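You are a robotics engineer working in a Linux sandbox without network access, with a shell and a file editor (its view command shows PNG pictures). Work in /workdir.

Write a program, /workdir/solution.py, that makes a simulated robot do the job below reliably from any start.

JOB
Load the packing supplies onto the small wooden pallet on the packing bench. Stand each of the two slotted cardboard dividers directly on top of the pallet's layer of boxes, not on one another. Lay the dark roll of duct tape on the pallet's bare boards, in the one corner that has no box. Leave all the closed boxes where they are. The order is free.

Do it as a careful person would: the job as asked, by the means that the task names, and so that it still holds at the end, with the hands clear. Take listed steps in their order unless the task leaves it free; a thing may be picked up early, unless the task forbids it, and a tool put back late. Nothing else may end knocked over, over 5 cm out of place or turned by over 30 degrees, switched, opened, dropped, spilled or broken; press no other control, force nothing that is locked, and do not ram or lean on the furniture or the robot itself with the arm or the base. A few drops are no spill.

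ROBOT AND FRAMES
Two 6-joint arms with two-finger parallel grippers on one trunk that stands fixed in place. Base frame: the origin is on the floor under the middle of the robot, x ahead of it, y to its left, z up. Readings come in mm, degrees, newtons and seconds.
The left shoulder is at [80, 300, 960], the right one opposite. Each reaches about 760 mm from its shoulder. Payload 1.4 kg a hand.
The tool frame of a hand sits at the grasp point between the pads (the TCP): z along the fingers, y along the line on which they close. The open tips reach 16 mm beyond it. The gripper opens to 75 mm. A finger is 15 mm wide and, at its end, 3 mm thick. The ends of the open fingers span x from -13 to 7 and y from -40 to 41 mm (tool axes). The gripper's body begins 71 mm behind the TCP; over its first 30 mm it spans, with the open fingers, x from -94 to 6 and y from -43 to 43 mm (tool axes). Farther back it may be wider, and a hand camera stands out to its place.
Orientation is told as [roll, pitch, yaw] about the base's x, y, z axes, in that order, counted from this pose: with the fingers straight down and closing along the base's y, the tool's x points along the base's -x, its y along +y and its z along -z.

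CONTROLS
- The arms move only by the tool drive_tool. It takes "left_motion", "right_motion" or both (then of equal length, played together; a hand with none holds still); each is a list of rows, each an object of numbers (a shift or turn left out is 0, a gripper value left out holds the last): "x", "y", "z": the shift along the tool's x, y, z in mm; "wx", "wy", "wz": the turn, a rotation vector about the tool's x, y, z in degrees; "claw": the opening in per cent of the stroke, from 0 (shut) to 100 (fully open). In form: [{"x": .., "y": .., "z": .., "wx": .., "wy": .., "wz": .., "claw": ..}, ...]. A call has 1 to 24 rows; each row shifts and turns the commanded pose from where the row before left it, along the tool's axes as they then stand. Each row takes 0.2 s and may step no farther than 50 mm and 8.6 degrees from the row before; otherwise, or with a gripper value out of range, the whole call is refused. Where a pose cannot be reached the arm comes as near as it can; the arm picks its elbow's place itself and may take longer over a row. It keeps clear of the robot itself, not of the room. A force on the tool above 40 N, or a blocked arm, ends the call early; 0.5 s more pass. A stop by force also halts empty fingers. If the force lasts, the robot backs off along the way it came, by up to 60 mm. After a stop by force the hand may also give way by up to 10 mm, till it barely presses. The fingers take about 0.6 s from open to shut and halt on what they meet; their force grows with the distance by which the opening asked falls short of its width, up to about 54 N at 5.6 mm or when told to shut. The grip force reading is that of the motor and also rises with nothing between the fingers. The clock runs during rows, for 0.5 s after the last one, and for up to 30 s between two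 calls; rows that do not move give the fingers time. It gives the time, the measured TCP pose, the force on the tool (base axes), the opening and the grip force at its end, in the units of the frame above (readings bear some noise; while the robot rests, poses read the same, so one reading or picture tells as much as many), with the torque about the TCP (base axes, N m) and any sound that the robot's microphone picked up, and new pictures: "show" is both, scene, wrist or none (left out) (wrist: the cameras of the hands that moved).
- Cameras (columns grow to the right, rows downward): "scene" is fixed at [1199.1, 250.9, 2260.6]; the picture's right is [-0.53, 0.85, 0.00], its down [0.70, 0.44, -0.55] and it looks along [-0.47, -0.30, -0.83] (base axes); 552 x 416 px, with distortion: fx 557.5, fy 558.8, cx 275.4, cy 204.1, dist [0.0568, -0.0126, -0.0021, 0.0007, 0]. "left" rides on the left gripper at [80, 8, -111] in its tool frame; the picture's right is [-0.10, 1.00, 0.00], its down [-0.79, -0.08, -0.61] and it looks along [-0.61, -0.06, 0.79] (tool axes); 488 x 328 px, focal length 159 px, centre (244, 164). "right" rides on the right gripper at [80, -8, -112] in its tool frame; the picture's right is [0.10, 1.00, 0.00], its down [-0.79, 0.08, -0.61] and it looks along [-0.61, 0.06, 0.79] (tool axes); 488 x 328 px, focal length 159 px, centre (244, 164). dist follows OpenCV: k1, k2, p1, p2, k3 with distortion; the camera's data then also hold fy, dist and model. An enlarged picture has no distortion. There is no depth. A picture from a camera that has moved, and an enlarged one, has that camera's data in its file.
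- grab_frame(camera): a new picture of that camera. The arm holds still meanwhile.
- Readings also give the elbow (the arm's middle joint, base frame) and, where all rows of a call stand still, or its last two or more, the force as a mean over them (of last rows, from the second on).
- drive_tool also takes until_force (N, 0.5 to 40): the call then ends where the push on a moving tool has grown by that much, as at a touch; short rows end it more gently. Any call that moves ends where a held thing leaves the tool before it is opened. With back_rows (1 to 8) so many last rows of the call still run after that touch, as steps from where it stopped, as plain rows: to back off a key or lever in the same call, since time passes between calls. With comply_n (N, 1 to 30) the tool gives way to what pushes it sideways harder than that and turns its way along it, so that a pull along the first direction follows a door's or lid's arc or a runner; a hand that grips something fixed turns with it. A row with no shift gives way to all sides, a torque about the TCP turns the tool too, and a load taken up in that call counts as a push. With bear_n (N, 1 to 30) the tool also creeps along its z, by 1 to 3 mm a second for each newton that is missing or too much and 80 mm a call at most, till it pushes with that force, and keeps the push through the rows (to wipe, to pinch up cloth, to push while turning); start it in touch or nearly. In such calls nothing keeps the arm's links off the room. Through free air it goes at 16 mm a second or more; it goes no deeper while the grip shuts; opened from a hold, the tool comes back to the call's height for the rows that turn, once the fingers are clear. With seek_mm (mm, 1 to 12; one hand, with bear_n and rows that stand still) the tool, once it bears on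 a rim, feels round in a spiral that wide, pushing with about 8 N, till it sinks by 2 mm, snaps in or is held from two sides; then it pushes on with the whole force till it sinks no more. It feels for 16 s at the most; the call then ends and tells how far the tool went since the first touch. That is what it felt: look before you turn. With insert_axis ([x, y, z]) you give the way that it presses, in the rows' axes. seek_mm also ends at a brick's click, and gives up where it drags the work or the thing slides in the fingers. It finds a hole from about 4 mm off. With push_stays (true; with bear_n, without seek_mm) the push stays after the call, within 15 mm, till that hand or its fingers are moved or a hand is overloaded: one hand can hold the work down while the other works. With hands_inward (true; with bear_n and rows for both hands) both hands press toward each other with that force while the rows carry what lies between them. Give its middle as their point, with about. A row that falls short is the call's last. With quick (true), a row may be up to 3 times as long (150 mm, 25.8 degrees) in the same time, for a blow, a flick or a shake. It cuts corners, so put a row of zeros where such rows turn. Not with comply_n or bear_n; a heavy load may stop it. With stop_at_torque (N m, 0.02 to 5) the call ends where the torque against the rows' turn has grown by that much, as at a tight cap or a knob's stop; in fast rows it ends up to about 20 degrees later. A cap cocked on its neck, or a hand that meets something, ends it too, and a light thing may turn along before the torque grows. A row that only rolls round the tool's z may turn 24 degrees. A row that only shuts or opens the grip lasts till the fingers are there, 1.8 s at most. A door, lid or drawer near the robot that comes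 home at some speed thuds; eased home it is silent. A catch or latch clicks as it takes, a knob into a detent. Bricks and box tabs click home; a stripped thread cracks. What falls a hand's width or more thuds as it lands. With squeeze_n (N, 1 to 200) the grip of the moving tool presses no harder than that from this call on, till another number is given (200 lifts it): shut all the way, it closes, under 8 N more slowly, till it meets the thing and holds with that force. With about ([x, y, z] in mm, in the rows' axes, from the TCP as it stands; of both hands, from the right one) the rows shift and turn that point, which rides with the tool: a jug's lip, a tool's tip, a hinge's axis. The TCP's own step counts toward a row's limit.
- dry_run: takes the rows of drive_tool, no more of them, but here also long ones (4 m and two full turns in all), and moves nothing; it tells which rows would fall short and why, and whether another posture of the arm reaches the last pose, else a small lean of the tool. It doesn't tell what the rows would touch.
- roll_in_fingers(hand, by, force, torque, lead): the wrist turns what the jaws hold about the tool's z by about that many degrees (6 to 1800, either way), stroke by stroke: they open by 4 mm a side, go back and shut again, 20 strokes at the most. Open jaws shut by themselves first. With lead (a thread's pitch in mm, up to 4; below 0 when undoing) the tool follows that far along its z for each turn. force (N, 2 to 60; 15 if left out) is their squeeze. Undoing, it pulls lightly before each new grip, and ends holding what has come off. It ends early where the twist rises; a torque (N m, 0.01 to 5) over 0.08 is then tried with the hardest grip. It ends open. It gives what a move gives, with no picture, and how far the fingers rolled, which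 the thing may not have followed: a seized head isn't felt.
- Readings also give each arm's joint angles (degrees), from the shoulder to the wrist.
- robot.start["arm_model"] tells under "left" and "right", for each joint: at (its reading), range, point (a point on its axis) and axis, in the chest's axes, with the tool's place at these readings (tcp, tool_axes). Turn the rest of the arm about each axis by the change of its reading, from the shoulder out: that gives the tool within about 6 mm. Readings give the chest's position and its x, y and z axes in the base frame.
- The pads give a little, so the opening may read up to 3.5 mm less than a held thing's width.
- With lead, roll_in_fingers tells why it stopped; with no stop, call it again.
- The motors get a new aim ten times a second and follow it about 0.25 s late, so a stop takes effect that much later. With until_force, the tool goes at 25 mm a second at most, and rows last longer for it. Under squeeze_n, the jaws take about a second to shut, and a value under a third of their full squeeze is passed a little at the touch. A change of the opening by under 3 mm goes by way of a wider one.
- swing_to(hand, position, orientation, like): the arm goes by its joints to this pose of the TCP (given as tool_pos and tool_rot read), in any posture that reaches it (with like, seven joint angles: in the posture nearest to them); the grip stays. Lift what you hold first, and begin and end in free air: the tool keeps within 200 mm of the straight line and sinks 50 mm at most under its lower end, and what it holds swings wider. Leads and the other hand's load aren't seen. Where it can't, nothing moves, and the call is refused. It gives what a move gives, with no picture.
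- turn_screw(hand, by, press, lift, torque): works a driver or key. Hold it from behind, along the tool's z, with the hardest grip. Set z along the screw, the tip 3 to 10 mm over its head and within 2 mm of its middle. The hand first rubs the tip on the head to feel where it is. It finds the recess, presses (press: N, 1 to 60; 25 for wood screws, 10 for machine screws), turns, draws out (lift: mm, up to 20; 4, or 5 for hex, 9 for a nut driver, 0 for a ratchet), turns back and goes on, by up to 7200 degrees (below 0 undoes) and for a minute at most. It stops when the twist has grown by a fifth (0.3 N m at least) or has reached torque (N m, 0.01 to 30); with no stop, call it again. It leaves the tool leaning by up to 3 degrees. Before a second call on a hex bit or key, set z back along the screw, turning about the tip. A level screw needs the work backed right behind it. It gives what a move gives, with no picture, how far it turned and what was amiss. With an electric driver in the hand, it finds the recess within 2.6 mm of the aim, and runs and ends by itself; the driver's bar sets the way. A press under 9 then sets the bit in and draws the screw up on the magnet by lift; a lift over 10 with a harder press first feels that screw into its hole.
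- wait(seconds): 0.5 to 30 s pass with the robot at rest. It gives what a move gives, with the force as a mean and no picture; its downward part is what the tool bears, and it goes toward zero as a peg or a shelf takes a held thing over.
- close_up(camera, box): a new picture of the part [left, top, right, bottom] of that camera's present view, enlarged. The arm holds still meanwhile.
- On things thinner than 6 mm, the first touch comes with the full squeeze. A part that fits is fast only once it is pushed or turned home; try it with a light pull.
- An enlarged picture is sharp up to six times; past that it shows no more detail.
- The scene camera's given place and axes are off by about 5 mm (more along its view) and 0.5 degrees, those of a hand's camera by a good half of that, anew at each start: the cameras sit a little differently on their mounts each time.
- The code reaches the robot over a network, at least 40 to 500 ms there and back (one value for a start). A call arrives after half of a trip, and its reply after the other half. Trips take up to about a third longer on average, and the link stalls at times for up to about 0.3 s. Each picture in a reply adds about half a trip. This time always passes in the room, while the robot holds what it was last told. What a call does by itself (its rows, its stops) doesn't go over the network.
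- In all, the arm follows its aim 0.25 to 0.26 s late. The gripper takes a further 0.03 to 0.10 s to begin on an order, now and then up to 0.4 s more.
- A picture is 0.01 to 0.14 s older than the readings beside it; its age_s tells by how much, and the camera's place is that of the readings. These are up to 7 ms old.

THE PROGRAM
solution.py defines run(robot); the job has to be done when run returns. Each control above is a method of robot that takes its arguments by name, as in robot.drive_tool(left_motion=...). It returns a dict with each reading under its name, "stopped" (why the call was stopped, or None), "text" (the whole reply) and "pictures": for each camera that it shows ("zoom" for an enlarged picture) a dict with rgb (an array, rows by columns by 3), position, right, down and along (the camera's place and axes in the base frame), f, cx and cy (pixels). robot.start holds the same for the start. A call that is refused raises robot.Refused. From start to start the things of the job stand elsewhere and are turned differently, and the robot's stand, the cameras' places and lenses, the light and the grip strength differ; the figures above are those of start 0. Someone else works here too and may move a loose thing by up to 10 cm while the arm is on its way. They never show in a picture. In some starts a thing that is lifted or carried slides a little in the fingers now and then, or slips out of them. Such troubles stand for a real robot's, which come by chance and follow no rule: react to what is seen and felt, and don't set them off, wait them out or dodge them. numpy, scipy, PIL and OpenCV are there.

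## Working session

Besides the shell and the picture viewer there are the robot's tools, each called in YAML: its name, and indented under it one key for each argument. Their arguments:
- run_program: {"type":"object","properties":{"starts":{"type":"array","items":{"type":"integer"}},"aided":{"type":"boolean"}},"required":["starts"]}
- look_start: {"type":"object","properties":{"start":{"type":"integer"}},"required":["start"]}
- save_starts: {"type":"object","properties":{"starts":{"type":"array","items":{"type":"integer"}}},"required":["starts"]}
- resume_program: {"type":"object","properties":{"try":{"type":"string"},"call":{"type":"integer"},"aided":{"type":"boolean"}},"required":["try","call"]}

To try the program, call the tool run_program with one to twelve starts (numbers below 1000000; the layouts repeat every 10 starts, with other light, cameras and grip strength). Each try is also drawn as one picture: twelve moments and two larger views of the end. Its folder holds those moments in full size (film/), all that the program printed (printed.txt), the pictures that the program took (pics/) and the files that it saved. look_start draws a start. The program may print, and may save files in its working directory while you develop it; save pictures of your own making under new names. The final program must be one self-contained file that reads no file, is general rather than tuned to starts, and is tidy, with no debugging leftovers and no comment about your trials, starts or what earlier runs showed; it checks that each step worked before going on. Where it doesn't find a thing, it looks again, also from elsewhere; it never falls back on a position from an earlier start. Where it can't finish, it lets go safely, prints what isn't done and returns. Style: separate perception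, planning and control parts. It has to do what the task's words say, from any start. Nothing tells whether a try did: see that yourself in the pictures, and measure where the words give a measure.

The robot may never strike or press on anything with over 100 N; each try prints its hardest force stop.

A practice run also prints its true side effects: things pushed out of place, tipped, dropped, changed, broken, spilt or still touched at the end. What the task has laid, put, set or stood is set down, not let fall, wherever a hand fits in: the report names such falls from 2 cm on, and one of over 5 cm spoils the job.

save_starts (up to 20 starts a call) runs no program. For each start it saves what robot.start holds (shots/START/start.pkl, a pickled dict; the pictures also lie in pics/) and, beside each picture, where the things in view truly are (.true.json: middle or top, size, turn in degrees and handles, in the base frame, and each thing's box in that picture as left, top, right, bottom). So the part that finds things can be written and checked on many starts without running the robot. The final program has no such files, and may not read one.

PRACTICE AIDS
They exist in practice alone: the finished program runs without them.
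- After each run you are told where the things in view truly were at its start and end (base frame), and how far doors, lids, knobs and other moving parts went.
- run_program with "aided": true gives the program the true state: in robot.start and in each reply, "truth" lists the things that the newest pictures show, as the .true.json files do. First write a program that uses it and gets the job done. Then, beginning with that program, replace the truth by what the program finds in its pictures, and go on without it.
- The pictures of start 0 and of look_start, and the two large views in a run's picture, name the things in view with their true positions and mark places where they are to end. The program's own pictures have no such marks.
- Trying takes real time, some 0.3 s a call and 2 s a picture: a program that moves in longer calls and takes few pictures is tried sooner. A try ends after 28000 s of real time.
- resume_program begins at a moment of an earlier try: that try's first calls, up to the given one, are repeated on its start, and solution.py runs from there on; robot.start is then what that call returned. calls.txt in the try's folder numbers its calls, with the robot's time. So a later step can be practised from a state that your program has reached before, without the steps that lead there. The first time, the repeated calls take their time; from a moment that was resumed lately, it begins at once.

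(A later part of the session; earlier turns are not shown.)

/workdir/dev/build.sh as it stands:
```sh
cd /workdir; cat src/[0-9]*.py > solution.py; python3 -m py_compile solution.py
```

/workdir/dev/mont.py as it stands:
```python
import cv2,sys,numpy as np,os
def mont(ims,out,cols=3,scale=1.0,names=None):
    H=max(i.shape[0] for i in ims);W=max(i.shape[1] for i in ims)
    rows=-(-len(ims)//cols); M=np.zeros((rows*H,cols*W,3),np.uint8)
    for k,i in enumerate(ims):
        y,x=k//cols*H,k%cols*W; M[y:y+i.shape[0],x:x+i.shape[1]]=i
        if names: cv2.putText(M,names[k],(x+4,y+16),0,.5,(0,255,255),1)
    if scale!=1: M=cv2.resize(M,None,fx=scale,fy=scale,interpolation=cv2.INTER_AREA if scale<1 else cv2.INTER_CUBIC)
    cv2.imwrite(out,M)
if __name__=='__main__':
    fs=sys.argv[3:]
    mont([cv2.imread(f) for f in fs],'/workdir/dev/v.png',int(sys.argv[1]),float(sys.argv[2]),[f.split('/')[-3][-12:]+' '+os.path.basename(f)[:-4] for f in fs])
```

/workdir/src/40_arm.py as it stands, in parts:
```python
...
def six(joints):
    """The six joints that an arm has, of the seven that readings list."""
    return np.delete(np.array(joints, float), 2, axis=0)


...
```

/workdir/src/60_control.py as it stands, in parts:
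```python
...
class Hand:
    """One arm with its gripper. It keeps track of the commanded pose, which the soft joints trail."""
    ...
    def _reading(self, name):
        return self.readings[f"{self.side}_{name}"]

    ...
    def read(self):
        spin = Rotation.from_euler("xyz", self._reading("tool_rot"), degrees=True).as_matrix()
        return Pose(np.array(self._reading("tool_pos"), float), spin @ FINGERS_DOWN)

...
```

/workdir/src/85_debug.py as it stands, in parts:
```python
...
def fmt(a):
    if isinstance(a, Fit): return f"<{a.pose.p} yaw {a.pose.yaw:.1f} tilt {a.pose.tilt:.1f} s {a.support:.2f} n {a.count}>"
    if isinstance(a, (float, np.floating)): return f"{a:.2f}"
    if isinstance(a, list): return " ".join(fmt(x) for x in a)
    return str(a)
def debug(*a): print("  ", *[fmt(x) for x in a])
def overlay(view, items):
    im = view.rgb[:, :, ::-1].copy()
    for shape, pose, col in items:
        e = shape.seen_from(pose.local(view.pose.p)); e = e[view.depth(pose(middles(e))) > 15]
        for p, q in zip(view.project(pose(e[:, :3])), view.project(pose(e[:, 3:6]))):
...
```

run_program:
  starts: [0]
  aided: true

```text
start 0: the program ran to its end; ended at 194 s after 174 calls; force stops 0; side effects: none; picture: runs/005_start0/film.png
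truly, at the start (base frame, mm): small cardboard divider middle [520.0, 180.0, 1085.0], turned -90.0 degrees; pallet stack top [610.0, -300.0, 1070.0], turned -90.0 degrees; small cardboard divider middle [520.0, 179.0, 935.0], turned -90.0 degrees; duct tape middle [730.0, 151.0, 994.0], turned -3.0 degrees; free pallet corner top [475.0, -100.0, 960.0], turned -90.0 degrees; cardboard box middle [476.0, -498.0, 1015.0], turned -90.0 degrees; cardboard box middle [476.0, -300.0, 1015.0], turned -90.0 degrees; cardboard box middle [610.0, -498.0, 1015.0], turned -90.0 degrees; cardboard box middle [610.0, -300.0, 1015.0], turned -91.0 degrees; small wooden pallet middle [610.0, -300.0, 910.0], turned -90.0 degrees
truly, at the end (base frame, mm): small cardboard divider middle [606.0, -447.0, 1145.0], turned -90.0 degrees; small cardboard divider middle [667.0, -165.0, 1145.0], turned -90.0 degrees; duct tape middle [482.0, -109.0, 984.0], turned -35.0 degrees; free pallet corner top [475.0, -100.0, 960.0], turned -90.0 degrees; cardboard box middle [476.0, -498.0, 1015.0], turned -90.0 degrees; cardboard box middle [476.0, -300.0, 1015.0], turned -90.0 degrees; cardboard box middle [610.0, -498.0, 1015.0], turned -90.0 degrees
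ilt 0.1 s 0.83 n 72>
   search DividerShape [ 670.  -162.4 1070.3] 0.78 <[ 672.6 -159.9 1077.5] yaw -0.2 tilt 0.3 s 0.79 n 76>
   search TapeShape [732.3 153.  970.7] 0.94 <[732.8 153.3 972.4] yaw 0.0 tilt 0.2 s 0.89 n 79>
   plan tape [732.8 153.3 972.4] left [-12.7 -42.9  45.9] pitch 68.00 [ 477.7 -100.7  959.7] -30.04
   route left [ 650.  136. 1113.]
   sight 15 left <[732.9 141.9 970.9] yaw -1.3 tilt 2.6 s 0.91 n 130> tcp in thing [-85.  -11.2 144.4] spin [-2.8  0.7 -1.3]
   sight 16 left <[734.3 148.5 973.3] yaw -1.3 tilt 0.2 s 0.92 n 57> tcp in thing [-31.5 -35.4  82.3] spin [-0.1  0.1  0. ]
   sight 17 left <[734.2 149.  973.6] yaw -1.3 tilt 0.4 s 0.92 n 60> tcp in thing [-12.4 -44.   67.6] spin [0.1 0.2 0. ]
   sight 18 left <[734.6 149.1 975.1] yaw -1.3 tilt 0.3 s 0.85 n 60> tcp in thing [-12.7 -43.3  39.9] spin [-0.1 -0.2  0. ]
   sight 19 left <[734.7 149.5 974.9] yaw -1.3 tilt 0.4 s 0.89 n 60> tcp in thing [-13.5 -43.2  48. ] spin [ 0.1  0.1 -0. ]
   sight 20 left <[734.8 150.3 974.3] yaw -1.3 tilt 0.3 s 0.87 n 60> tcp in thing [-13.1 -43.8  48.4] spin [0.  0.1 0.1]
   sight 21 left <[735.  151.3 974. ] yaw -1.2 tilt 0.2 s 0.89 n 60> tcp in thing [-13.1 -43.7  49.8] spin [-0.  0.  0.]
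   grip miss [-0.5 -0.8  3.9] [ 0.1 -0.3 -0.2]
   TRUE ([730.0, 151.0, 994.0], -3.0, 0)
   grip 19.80 53.50
   sight 22 left <[747.8 148.7 987.8] yaw -9.8 tilt 1.7 s 0.82 n 62> tcp in thing [-19.2 -43.7  49.2] spin [ 0.8 -1.5 -8.7]
   held 19.80 1.70
   route left [ 524.   67. 1145.] [ 393.    5. 1097.] [ 439. -129. 1041.]
   sight 23 left <[467.3 -88.5 967.9] yaw -29.0 tilt 4.3 s 0.77 n 62> tcp in thing [-18.9 -43.8  48.8] spin [ 0.  -0.3  0.3]
   held 19.80 4.29
   hover <[468.3 -82.9 966.6] yaw -27.9 tilt 3.0 s 0.81 n 55> [467.3 -88.5 967.9]
   sight 24 left <[ 477.3 -106.3  969.7] yaw -30.4 tilt 0.1 s 0.75 n 62> tcp in thing [-18.9 -43.2  49.2] spin [-0.2 -0.1 -0.3]
   held 19.80 0.08
   hover <[ 476.6 -100.4  966.2] yaw -30.4 tilt 0.1 s 0.80 n 52> [ 476.8 -100.4  967.5]
   down True [ 445.8 -139.6 1016.6] [ 445.3 -140.9 1006.7] [ 486.1 -108.9  964.7] [ 477.7 -100.7  959.7]
   TRUE ([482.0, -109.0, 988.0], -35.0, 4)
   route left [ 259.  538. 1240.]
   search DividerShape [ 608.4 -443.9 1071.1] 0.79 <[ 611.7 -440.5 1077.6] yaw -0.2 tilt 0.1 s 0.83 n 72>
   search DividerShape [ 670.  -162.4 1070.1] 0.77 <[ 672.8 -159.8 1078. ] yaw -0.2 tilt 0.3 s 0.78 n 76>
   search TapeShape [ 488.5 -105.1  968.6] 0.86 <[ 485.  -106.7  963. ] yaw -0.0 tilt 0.3 s 0.89 n 49>
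```

```bash
cd /workdir; R=runs/005_start0; head -48 $R/printed.txt | cut -c1-170; python3 dev/mont.py 4 0.8 $(ls $R/pics/*zoom.png | tail -n 12 | head -9) $R/sight2[134].png
```

```text
   route right [ 259. -537. 1240.]
   route left [ 263.  419. 1168.] [ 259.  538. 1240.]
   route right [ 350. -293. 1280.]
   sight 0 right <[ 612.7 -299.4 1071.1] yaw 2.0 tilt 2.7 s 0.92 n 186> tcp in thing [-262.6    4.7  211.7] spin [-2.7 -0.2  2. ]
   route right [ 259. -537. 1240.]
   pallet [ 611.6 -298.8 1069.7] -0.04 (-1, 1)
   search DividerShape [ 522.1  182.6 1010.4] 0.68 <[ 525.5  183.  1016.6] yaw -0.2 tilt 0.4 s 0.71 n 72>
   search TapeShape [732.1 153.  970.4] 0.94 <[732.8 153.2 972.4] yaw 0.0 tilt 0.3 s 0.91 n 79>
   plan divider [ 525.5  183.  1016.6] right [-40. -41. 118.] pitch 85.00 [ 611.5 -438.8 1069.7] -0.04
   route right [ 358.  142. 1164.]
   sight 1 right <[ 519.8  174.2 1010.6] yaw 0.4 tilt 2.8 s 0.58 n 74> tcp in thing [-163.1  -43.1  149.5] spin [-3.   0.9  0.6]
   sight 2 right <[ 525.2  179.2 1015.4] yaw 0.4 tilt 0.5 s 0.55 n 101> tcp in thing [-115.3  -37.2  121.1] spin [ 0.  -0.1 -0.1]
   sight 3 right <[ 526.3  177.1 1016.4] yaw 0.8 tilt 0.7 s 0.72 n 26> tcp in thing [-41.3 -38.7 116.2] spin [-0.  -0.4  0.5]
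   sight 4 right <[ 526.9  178.7 1016.6] yaw -0.1 tilt 1.1 s 0.70 n 56> tcp in thing [-39.6 -42.9 117.6] spin [ 0.7 -0.4 -1. ]
   grip miss [ 0.4 -1.9 -0.4] [-0.9  0.4  0.9]
   TRUE ([520.0, 180.0, 1085.0], -90.0, 0) ([520.0, 179.0, 935.0], -90.0, 0)
   grip 0.80 53.70
   sight 5 right <[ 524.2  173.  1042.1] yaw 1.5 tilt 1.2 s 0.76 n 50> tcp in thing [-39.5 -39.6 117.9] spin [-0.8 -0.   1.6]
   held 0.80 1.16
   route right [ 402. -125. 1294.] [ 572. -478. 1220.]
   sight 6 right <[ 604.1 -436.3 1092.5] yaw 0.3 tilt 2.0 s 0.75 n 25> tcp in thing [-38.4 -38.5 118.6] spin [-0.7  0.4  0.3]
   held 0.80 1.96
   hover <[ 611.1 -422.  1099. ] yaw -1.7 tilt 3.3 s 0.89 n 69> [ 604.1 -436.3 1092.5]
   sight 7 right <[ 609.8 -448.6 1077. ] yaw -0.8 tilt 1.0 s 0.81 n 50> tcp in thing [-38.8 -40.  118.9] spin [ 0.6 -0.6 -0.9]
   held 0.80 1.01
   hover <[ 613.2 -439.1 1081.1] yaw 0.4 tilt 0.2 s 0.88 n 71> [ 615.4 -438.  1081.8]
   down True [ 566.  -488.5 1191.4] [ 564.9 -488.4 1182.1] [ 612.5 -439.9 1077.9] [ 611.5 -438.8 1069.7]
   TRUE ([604.0, -446.0, 1145.0], -90.0, 1) ([519.0, 180.0, 935.0], -90.0, 0)
   route right [ 259. -537. 1240.]
   search DividerShape [ 608.  -443.8 1071.8] 0.82 <[ 611.9 -440.3 1077.9] yaw -0.2 tilt 0.4 s 0.85 n 72>
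   search DividerShape [521.5 182.6 858.7] 0.78 <[524.5 182.8 866.7] yaw -0.2 tilt 0.4 s 0.76 n 72>
   search TapeShape [732.  153.  970.3] 0.94 <[732.8 153.2 972.2] yaw 0.0 tilt 0.3 s 0.91 n 79>
   plan divider [524.5 182.8 866.7] right [-40. -41. 118.] pitch 80.00 [ 671.7 -158.8 1069.7] -0.04
   route right [ 356.  142. 1013.]
   sight 8 right <[517.8 176.5 858.9] yaw 0.2 tilt 2.3 s 0.68 n 79> tcp in thing [-161.7  -43.9  155.9] spin [-2.3  0.8  0.3]
   sight 9 right <[522.7 180.  863.8] yaw 0.2 tilt 0.5 s 0.74 n 108> tcp in thing [-116.7  -37.1  117.4] spin [-0.2 -0.   0. ]
   sight 10 right <[525.1 179.1 863.6] yaw -0.4 tilt 0.7 s 0.65 n 64> tcp in thing [-41.8 -40.4 118.8] spin [ 0.1 -0.2 -0.6]
   sight 11 right <[524.8 178.9 863. ] yaw -0.4 tilt 0.5 s 0.64 n 64> tcp in thing [-40.8 -40.6 118.8] spin [ 0.1 -0.1 -0. ]
   grip miss [-0.8  0.4  0.8] [-0.1  0.2  0.4]
   TRUE ([605.0, -447.0, 1145.0], -90.0, 0) ([519.0, 180.0, 935.0], -90.0, 0)
   grip 0.80 53.50
   sight 12 right <[525.5 175.8 882.7] yaw -1.3 tilt 1.2 s 0.70 n 58> tcp in thing [-40.5 -41.  119. ] spin [-0.3 -0.2 -1. ]
   held 0.80 1.20
   route right [ 432.  132. 1213.] [ 562. -114. 1232.] [ 631. -200. 1221.]
   sight 13 right <[ 658.7 -159.1 1095. ] yaw 1.9 tilt 4.4 s 0.83 n 26> tcp in thing [-40.3 -39.1 119.2] spin [0.2 3.7 1.3]
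   held 0.80 4.41
   hover <[ 660.3 -148.9 1099.7] yaw 0.8 tilt 5.4 s 0.76 n 76> [ 658.7 -159.1 1095. ]
   sight 14 right <[ 668.6 -169.4 1079.9] yaw -0.4 tilt 0.6 s 0.67 n 58> tcp in thing [-40.  -39.5 112.5] spin [-0.5  0.2 -0.3]
```

View /workdir/dev/v.png

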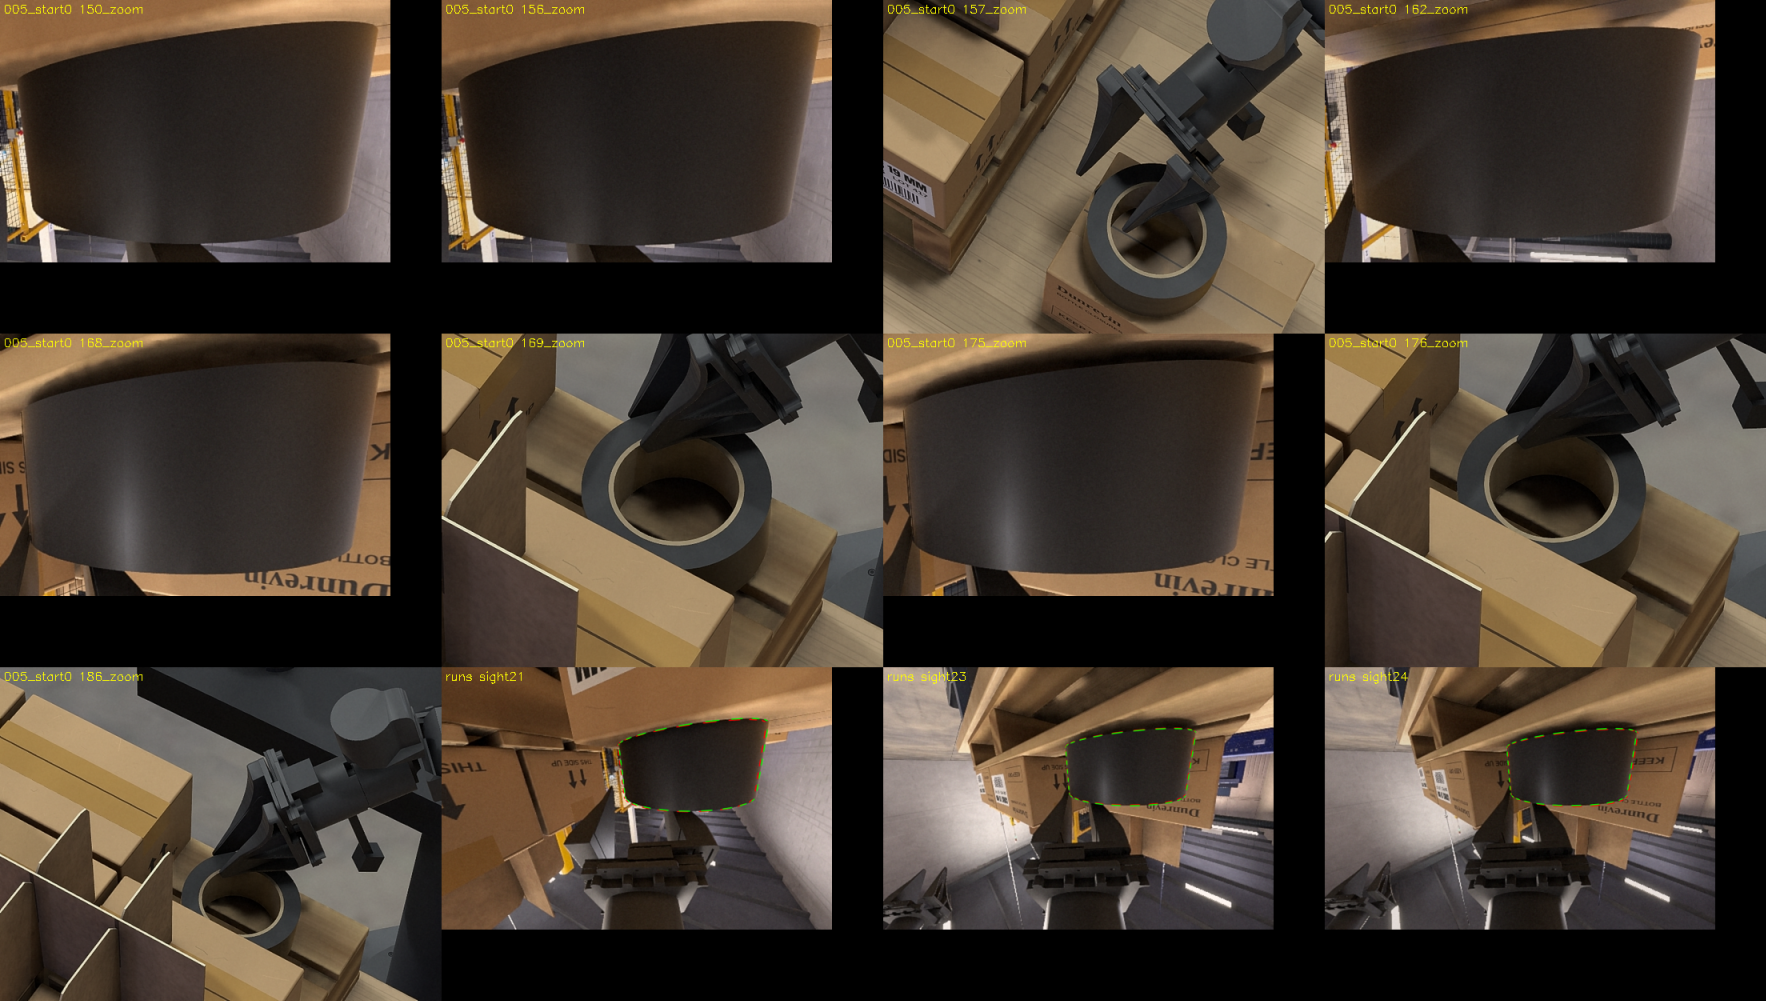

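```bash
cd /workdir; python3 - <<'EOF'
s=open('src/85_debug.py').read()
s=s.replace('''def debug(*a): print("  ", *[fmt(x) for x in a])''','''def debug(*a):
    with open("debug.txt", "a") as f: f.write(" ".join(fmt(x) for x in a) + "\\n")
_print = print
def print(*a): _print(*a); debug("PRINT", *a)''')
s+='''_drive0 = Hand._drive
def _drive1(self, rows, **o):
    try: _drive0(self, rows, **o)
    finally:
        with open("moves.txt", "a") as f: f.write(f"{self.readings['time_s']} {self.side} n{len(rows)} read {self.read.p} sum {np.sum([[r.get(k,0) for k in 'xyz'] for r in rows],0)} aim0 {self.aim.p} op {self.opening} F {self._reading('contact_force')} q {six(self._reading('joint angles'))} {self.readings['stopped'] or ''} {[k for k in self.readings['text'].split(chr(10)) if ':' not in k or 'sound' in k or 'hear' in k]}\\n")
Hand._drive = _drive1


'''
open('src/85_debug.py','w').write(s)
EOF
sh dev/build.sh
```

```text
(no output)
```

run_program:
  starts: [1,2,4,5,13]
  aided: true

```text
start 1: the program ran to its end; ended at 159 s after 87 calls; force stops 0; side effects: none; picture: runs/006_start1/film.png
truly, at the start (base frame, mm): small cardboard divider middle [520.0, 230.0, 1085.0], turned -90.0 degrees; pallet stack top [610.0, -250.0, 1070.0], turned -90.0 degrees; small cardboard divider middle [520.0, 229.0, 935.0], turned -90.0 degrees; duct tape middle [729.0, 265.0, 994.0], turned -75.0 degrees; free pallet corner top [475.0, -50.0, 960.0], turned -90.0 degrees; cardboard box middle [476.0, -448.0, 1015.0], turned -90.0 degrees; cardboard box middle [476.0, -250.0, 1015.0], turned -90.0 degrees; cardboard box middle [610.0, -448.0, 1015.0], turned -90.0 degrees; cardboard box middle [610.0, -250.0, 1015.0], turned -91.0 degrees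; small wooden pallet middle [610.0, -250.0, 910.0], turned -90.0 degrees; cardboard box middle [730.0, 230.0, 915.0], turned -90.0 degrees
truly, at the end (base frame, mm): small cardboard divider middle [520.0, 230.0, 1085.0], turned -90.0 degrees; pallet stack top [610.0, -250.0, 1070.0], turned -90.0 degrees; small cardboard divider middle [520.0, 229.0, 935.0], turned -90.0 degrees; duct tape middle [729.0, 265.0, 994.0], turned -75.0 degrees; free pallet corner top [475.0, -50.0, 960.0], turned -90.0 degrees; cardboard box middle [610.0, -52.0, 1015.0], turned -90.0 degrees; cardboard box middle [730.0, 230.0, 915.0], turned -90.0 degrees
the divider is not where it was
the divider is not where it was
the divider is not where it was
the divider is not where it was
the divider is not where it was
the divider is not where it was
the divider is not where it was
the divider is not where it was

start 2: the program ran to its end; ended at 203 s after 186 calls; force stops 0; side effects: none; picture: runs/006_start2/film.png
truly, at the start (base frame, mm): small cardboard divider middle [520.0, 230.0, 1085.0], turned -90.0 degrees; pallet stack top [610.0, -250.0, 1070.0], turned -90.0 degrees; small cardboard divider middle [520.0, 229.0, 935.0], turned -90.0 degrees; duct tape middle [743.0, 231.0, 994.0], turned 18.0 degrees; free pallet corner top [475.0, -50.0, 960.0], turned -90.0 degrees; cardboard box middle [476.0, -448.0, 1015.0], turned -90.0 degrees; cardboard box middle [476.0, -250.0, 1015.0], turned -90.0 degrees; cardboard box middle [610.0, -448.0, 1015.0], turned -90.0 degrees; cardboard box middle [610.0, -250.0, 1015.0], turned -91.0 degrees; small wooden pallet middle [610.0, -250.0, 910.0], turned -90.0 degrees; cardboard box middle [730.0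, 230.0, 915.0], turned -90.0 degrees
truly, at the end (base frame, mm): small cardboard divider middle [610.0, -394.0, 1145.0], turned -90.0 degrees; small cardboard divider middle [669.0, -116.0, 1145.0], turned -90.0 degrees; duct tape middle [483.0, -57.0, 984.0], turned -15.0 degrees; free pallet corner top [475.0, -50.0, 960.0], turned -90.0 degrees; cardboard box middle [476.0, -448.0, 1015.0], turned -90.0 degrees; cardboard box middle [610.0, -448.0, 1015.0], turned -90.0 degrees; cardboard box middle [476.0, -250.0, 1015.0], turned -90.0 degrees
truly, parts that move: right case flap turns from 0 (shut) to 165 (open) degrees: 125 at the start, 125 to 125 on the way, 125 at the end

start 4: the program ran to its end; ended at 267 s after 211 calls; force stops 0; side effects: none; picture: runs/006_start4/film.png
truly, at the start (base frame, mm): small cardboard divider middle [470.0, 180.0, 1085.0], turned -90.0 degrees; pallet stack top [560.0, -300.0, 1070.0], turned -90.0 degrees; small cardboard divider middle [470.0, 179.0, 935.0], turned -90.0 degrees; duct tape middle [684.0, 214.0, 994.0], turned 73.0 degrees; free pallet corner top [425.0, -100.0, 960.0], turned -90.0 degrees; cardboard box middle [426.0, -498.0, 1015.0], turned -90.0 degrees; cardboard box middle [426.0, -300.0, 1015.0], turned -90.0 degrees; cardboard box middle [560.0, -498.0, 1015.0], turned -90.0 degrees; cardboard box middle [560.0, -300.0, 1015.0], turned -91.0 degrees; small wooden pallet middle [560.0, -300.0, 910.0], turned -90.0 degrees; cardboard box middle [680.0, 180.0, 915.0], turned -90.0 degrees
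truly, at the end (base frame, mm): small cardboard divider middle [558.0, -445.0, 1145.0], turned -90.0 degrees; small cardboard divider middle [623.0, -164.0, 1145.0], turned -91.0 degrees; duct tape middle [446.0, -97.0, 984.0], turned 36.0 degrees; free pallet corner top [425.0, -100.0, 960.0], turned -90.0 degrees; cardboard box middle [569.0, -104.0, 1015.0], turned -89.0 degrees; cardboard box middle [426.0, -300.0, 1015.0], turned -90.0 degrees; cardboard box middle [560.0, -300.0, 1015.0], turned -91.0 degrees; cardboard box middle [426.0, -498.0, 1015.0], turned -90.0 degrees; small wooden pallet middle [560.0, -300.0, 910.0], turned -90.0 degrees; cardboard box middle [697.0, -102.0, 1015.0], turned -89.0 degrees; cardboard box middle [694.0, -300.0, 1015.0], turned -91.0 degrees; cardboard box middle [560.0, -498.0, 1015.0], turned -90.0 degrees; cardboard box middle [680.0, 180.0, 915.0], turned -90.0 degrees
truly, parts that move: right case flap turns from 0 (shut) to 165 (open) degrees: 125 at the start, 125 to 125 on the way, 125 at the end
the divider is not where it was
the divider is not where it was
the divider is not where it was
the divider is not where it was
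the divider is not where it was

start 5: the program ran to its end; ended at 285 s after 156 calls; force stops 0; side effects: none; picture: runs/006_start5/film.png
truly, at the start (base frame, mm): small cardboard divider middle [570.0, 180.0, 1085.0], turned -90.0 degrees; pallet stack top [660.0, -300.0, 1070.0], turned -90.0 degrees; small cardboard divider middle [570.0, 179.0, 935.0], turned -90.0 degrees; duct tape middle [776.0, 200.0, 994.0], turned -90.0 degrees; free pallet corner top [525.0, -100.0, 960.0], turned -90.0 degrees; cardboard box middle [526.0, -300.0, 1015.0], turned -90.0 degrees; cardboard box middle [526.0, -498.0, 1015.0], turned -90.0 degrees; small wooden pallet middle [660.0, -300.0, 910.0], turned -90.0 degrees; cardboard box middle [660.0, -300.0, 1015.0], turned -91.0 degrees; cardboard box middle [780.0, 180.0, 915.0], turned -90.0 degrees; cardboard box middle [660.0, -498.0, 1015.0], turned -90.0 degrees; cardboard box middle [660.0, -102.0, 1015.0], turned -90.0 degrees
truly, at the end (base frame, mm): small cardboard divider middle [663.0, -444.0, 1145.0], turned -90.0 degrees; pallet stack top [660.0, -300.0, 1070.0], turned -90.0 degrees; small cardboard divider middle [722.0, -163.0, 1145.0], turned -90.0 degrees; duct tape middle [776.0, 200.0, 994.0], turned -90.0 degrees; free pallet corner top [525.0, -100.0, 960.0], turned -90.0 degrees; cardboard box middle [780.0, 180.0, 915.0], turned -90.0 degrees; cardboard box middle [660.0, -102.0, 1015.0], turned -90.0 degrees; cardboard box middle [794.0, -102.0, 1015.0], turned -89.0 degrees; cardboard box middle [526.0, -498.0, 1015.0], turned -90.0 degrees; right case flap middle [910.0, 545.0, 1142.0], turned to 125.0 degrees (shut 0.0, open 165.0); cardboard box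 middle [526.0, -300.0, 1015.0], turned -90.0 degrees
truly, parts that move: right case flap turns from 0 (shut) to 165 (open) degrees: 125 at the start, 125 to 125 on the way, 125 at the end
the tape is not where it was
the tape is not where it was
the tape is not where it was
the tape is not where it was
the tape is not where it was
the tape is not where it was

start 13: the program ran to its end; ended at 204 s after 134 calls; force stops 0; side effects: case divider tipped; picture: runs/006_start13/film.png
truly, at the start (base frame, mm): small cardboard divider middle [520.0, 230.0, 1085.0], turned -90.0 degrees; pallet stack top [610.0, -250.0, 1070.0], turned -90.0 degrees; small cardboard divider middle [520.0, 229.0, 935.0], turned -90.0 degrees; duct tape middle [732.0, 255.0, 994.0], turned -14.0 degrees; free pallet corner top [475.0, -50.0, 960.0], turned -90.0 degrees; cardboard box middle [476.0, -448.0, 1015.0], turned -90.0 degrees; cardboard box middle [476.0, -250.0, 1015.0], turned -90.0 degrees; cardboard box middle [610.0, -448.0, 1015.0], turned -90.0 degrees; cardboard box middle [610.0, -250.0, 1015.0], turned -91.0 degrees; small wooden pallet middle [610.0, -250.0, 910.0], turned -90.0 degrees; cardboard box middle [730.0, 230.0, 915.0], turned -90.0 degrees
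truly, at the end (base frame, mm): small cardboard divider middle [555.0, 258.0, 948.0], turned -63.0 degrees; pallet stack top [610.0, -250.0, 1070.0], turned -90.0 degrees; small cardboard divider middle [614.0, -394.0, 1145.0], turned -90.0 degrees; duct tape middle [732.0, 255.0, 994.0], turned -14.0 degrees; free pallet corner top [475.0, -50.0, 960.0], turned -90.0 degrees; cardboard box middle [730.0, 230.0, 915.0], turned -90.0 degrees; cardboard box middle [610.0, -52.0, 1015.0], turned -90.0 degrees; cardboard box middle [744.0, -52.0, 1015.0], turned -89.0 degrees; cardboard box middle [476.0, -448.0, 1015.0], turned -90.0 degrees; cardboard box middle [476.0, -250.0, 1015.0], turned -90.0 degrees; cardboard box middle [610.0, -448.0, 1015.0], turned -90.0 degrees; right case flap middle [860.0, 595.0, 1142.0], turned to 125.0 degrees (shut 0.0, open 165.0)
truly, parts that move: right case flap turns from 0 (shut) to 165 (open) degrees: 125 at the start, 125 to 125 on the way, 125 at the end
the left hand fell short of its way
the left hand fell short of its way
the tape is not where it was
the tape is not where it was
the tape is not where it was
the tape is not where it was
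the tape is not where it was
```

```bash
cd /workdir; grep -v "^route\|^search" runs/006_start13/debug.txt | sed -n 18,45p | cut -c1-150; grep -n "sound\|hear\|thud\|short\|left the" runs/006_start13/moves.txt | head -5 | cut -c1-400; echo; grep "^sight" runs/006_start1/debug.txt | sed -n 2,3p | cut -c1-150;  grep -B1 "PRINT" runs/006_start4/debug.txt | head -5| cut -c1-150;  grep -B2 "PRINT" runs/006_start5/debug.txt | head -3| cut -c1-150; tail -22 runs/006_start4/debug.txt | grep -v "^search\|^held"| cut -c1-150
```

```text
sight 7 right <[ 599.4 -398.1 1091.1] yaw -0.2 tilt 1.5 s 0.69 n 84> tcp in thing [-38.4 -39.4 116.4] spin [-0.7  0.9  0.2]
held 0.70 1.49
hover <[ 603.1 -390.8 1090.3] yaw -0.4 tilt 0.4 s 0.84 n 65> [ 600.8 -391.4 1091.4]
down True [ 560.8 -433.7 1200.6] [ 562.4 -432.2 1190.9] [ 606.5 -390.9 1083.5] [ 603.7 -388.5 1078.9]
TRUE ([558.0, 256.0, 948.0], -63.0, 90) ([610.0, -394.0, 1148.0], -90.0, 3)
plan tape [731.2 256.4 978.5] left [ -6.8 -44.4  44.8] pitch 64.00 [471.6 -49.8 968.9] -35.32
PRINT the left hand fell short of its way
plan tape [731.4 256.4 978.2] left [ -6.8 -44.4  44.8] pitch 64.00 [471.6 -49.8 968.9] -35.32
sight 8 left <[737.3 250.1 973.6] yaw -1.7 tilt 1.4 s 0.77 n 138> tcp in thing [-82.9 -27.7 145.9] spin [-0.6 -1.  -1.7]
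sight 9 left <[734.2 253.4 972.9] yaw -1.4 tilt 0.2 s 0.41 n 60> tcp in thing [-25.7 -42.3  81.7] spin [0.  0.3 0.3]
PRINT the tape is not where it was
plan tape [731.7 256.4 977.3] left [ -6.8 -44.4  44.8] pitch 64.00 [471.6 -49.8 968.9] -35.32
sight 10 left <[737.2 250.2 973.4] yaw -1.5 tilt 1.3 s 0.77 n 138> tcp in thing [-81.8 -25.9 144.9] spin [-0.6 -1.2 -1.5]
sight 11 left <[734.2 253.2 972.9] yaw -1.4 tilt 0.3 s 0.41 n 58> tcp in thing [-28.1 -42.4  84.4] spin [0.1 0.3 0.1]
PRINT the tape is not where it was
plan tape [731.4 256.4 978.2] left [ -6.8 -44.4  44.8] pitch 64.00 [471.6 -49.8 968.9] -35.32
sight 12 left <[737.2 250.2 973.3] yaw -1.6 tilt 1.4 s 0.77 n 138> tcp in thing [-82.4 -27.  146.7] spin [-0.6 -1.  -1.6]
sight 13 left <[733.8 253.1 973.3] yaw -1.3 tilt 0.3 s 0.41 n 53> tcp in thing [-24.9 -42.1  83.9] spin [0.  0.1 0.3]
PRINT the tape is not where it was
plan tape [731.6 256.4 977.7] left [ -6.8 -44.4  44.8] pitch 64.00 [471.6 -49.8 968.9] -35.32
sight 14 left <[737.3 250.2 973.5] yaw -1.6 tilt 1.3 s 0.77 n 138> tcp in thing [-82.5 -27.6 147. ] spin [-0.6 -1.1 -1.6]
sight 15 left <[730.4 252.4 973.5] yaw -0.7 tilt 0.1 s 0.40 n 48> tcp in thing [-20.9 -41.3  85.3] spin [-0.1  0.1  0.9]
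PRINT the tape is not where it was
plan tape [731.4 256.4 978.1] left [ -6.8 -44.4  44.8] pitch 64.00 [471.6 -49.8 968.9] -35.32
sight 16 left <[737.4 250.3 973.5] yaw -1.6 tilt 1.3 s 0.78 n 138> tcp in thing [-83.3 -26.6 146.9] spin [-0.6 -1.  -1.6]
sight 17 left <[732.5 252.8 973.5] yaw -1.0 tilt 0.4 s 0.41 n 51> tcp in thing [-23.2 -41.9  84.7] spin [-0.1 -0.1  0.6]
PRINT the tape is not where it was

sight 1 right <[ 484.1  234.9 1024.2] yaw 1.0 tilt 4.8 s 0.36 n 62> tcp in thing [-147.7  -47.3  149.9] spin [-1.5  4.9  1.1]
sight 2 right <[ 484.4  234.2 1024.2] yaw 0.8 tilt 4.7 s 0.36 n 62> tcp in thing [-147.1  -45.5  149.2] spin [-1.6  4.8  0.9]
sight 2 right <[ 477.4  178.1 1018.6] yaw 0.4 tilt 0.7 s 0.50 n 111> tcp in thing [-115.9  -38.3  116.1] spin [ 0.2 -0.5 -0. ]
PRINT the divider is not where it was
--
sight 4 right <[ 477.6  177.9 1018.8] yaw 0.4 tilt 0.8 s 0.49 n 110> tcp in thing [-116.   -38.6  119. ] spin [ 0.2 -0.6 -0. ]
PRINT the divider is not where it was
route left [ 700.  177. 1092.]
sight 16 left <[777.2 198.2 958.5] yaw -0.2 tilt 1.9 s 0.11 n 60> tcp in thing [-71.5 -17.  145.3] spin [ 0.1 -1.5 -0.2]
PRINT the tape is not where it was
plan tape [697.4 212.9 973.1] left [-12.6 -43.8  44.8] pitch 56.00 [ 436.2 -101.6  961.7] -35.55
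route left [ 396.  330. 1185.] [ 613.  189. 1113.]
sight 22 left <[693.7 204.  997. ] yaw 0.0 tilt 5.8 s 0.92 n 154> tcp in thing [-69.9 -16.5 121.7] spin [-2.7 -5.1 -0.1]
sight 23 left <[681.3 210.1 992.9] yaw 0.4 tilt 0.1 s 0.85 n 154> tcp in thing [-30.3 -40.1  79.8] spin [-0.2 -0.1  0.4]
sight 24 left <[681.4 211.1 992.6] yaw 0.2 tilt 0.5 s 0.89 n 60> tcp in thing [-12.8 -44.9  68.4] spin [ 0.1  0.5 -0.1]
sight 25 left <[682.1 211.2 994. ] yaw 0.3 tilt 0.4 s 0.92 n 60> tcp in thing [-11.  -44.4  37. ] spin [-0.  -0.4  0. ]
sight 26 left <[681.5 211.6 994.4] yaw 0.4 tilt 0.2 s 0.91 n 60> tcp in thing [-12.3 -44.3  45.5] spin [ 0.  -0.   0.1]
grip miss [ 0.3 -0.5  0.7] [-0.1 -0.2 -0.1]
TRUE ([684.0, 214.0, 994.0], 73.0, 0)
grip 20.50 55.50
sight 27 left <[ 681.6  212.9 1019.6] yaw -0.7 tilt 0.8 s 0.86 n 60> tcp in thing [-14.2 -44.7  45.7] spin [ 0.2 -0.3 -1.1]
route left [ 385.   20. 1095.] [ 399. -130. 1039.]
sight 28 left <[426.8 -94.7 985.1] yaw -35.2 tilt 2.4 s 0.78 n 60> tcp in thing [-13.8 -44.9  45.5] spin [-0.1 -0.2  0.5]
hover <[419.2 -99.2 984. ] yaw -34.5 tilt 2.6 s 0.12 n 56> [426.8 -94.7 985.1]
sight 29 left <[ 435.3 -110.2  983.9] yaw -36.0 tilt 2.3 s 0.79 n 60> tcp in thing [-13.9 -44.9  45.2] spin [-0.   0.2 -0.1]
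hover <[ 432.6 -110.5  988.6] yaw -36.4 tilt 2.5 s 0.10 n 48> [ 435.3 -110.2  983.9]
down True [ 396.7 -137.2 1029.7] [ 402.6 -123.1  988.5] [ 434.7 -110.5  984. ] [ 436.2 -101.6  961.7]
TRUE ([446.0, -98.0, 988.0], 34.0, 4)
```

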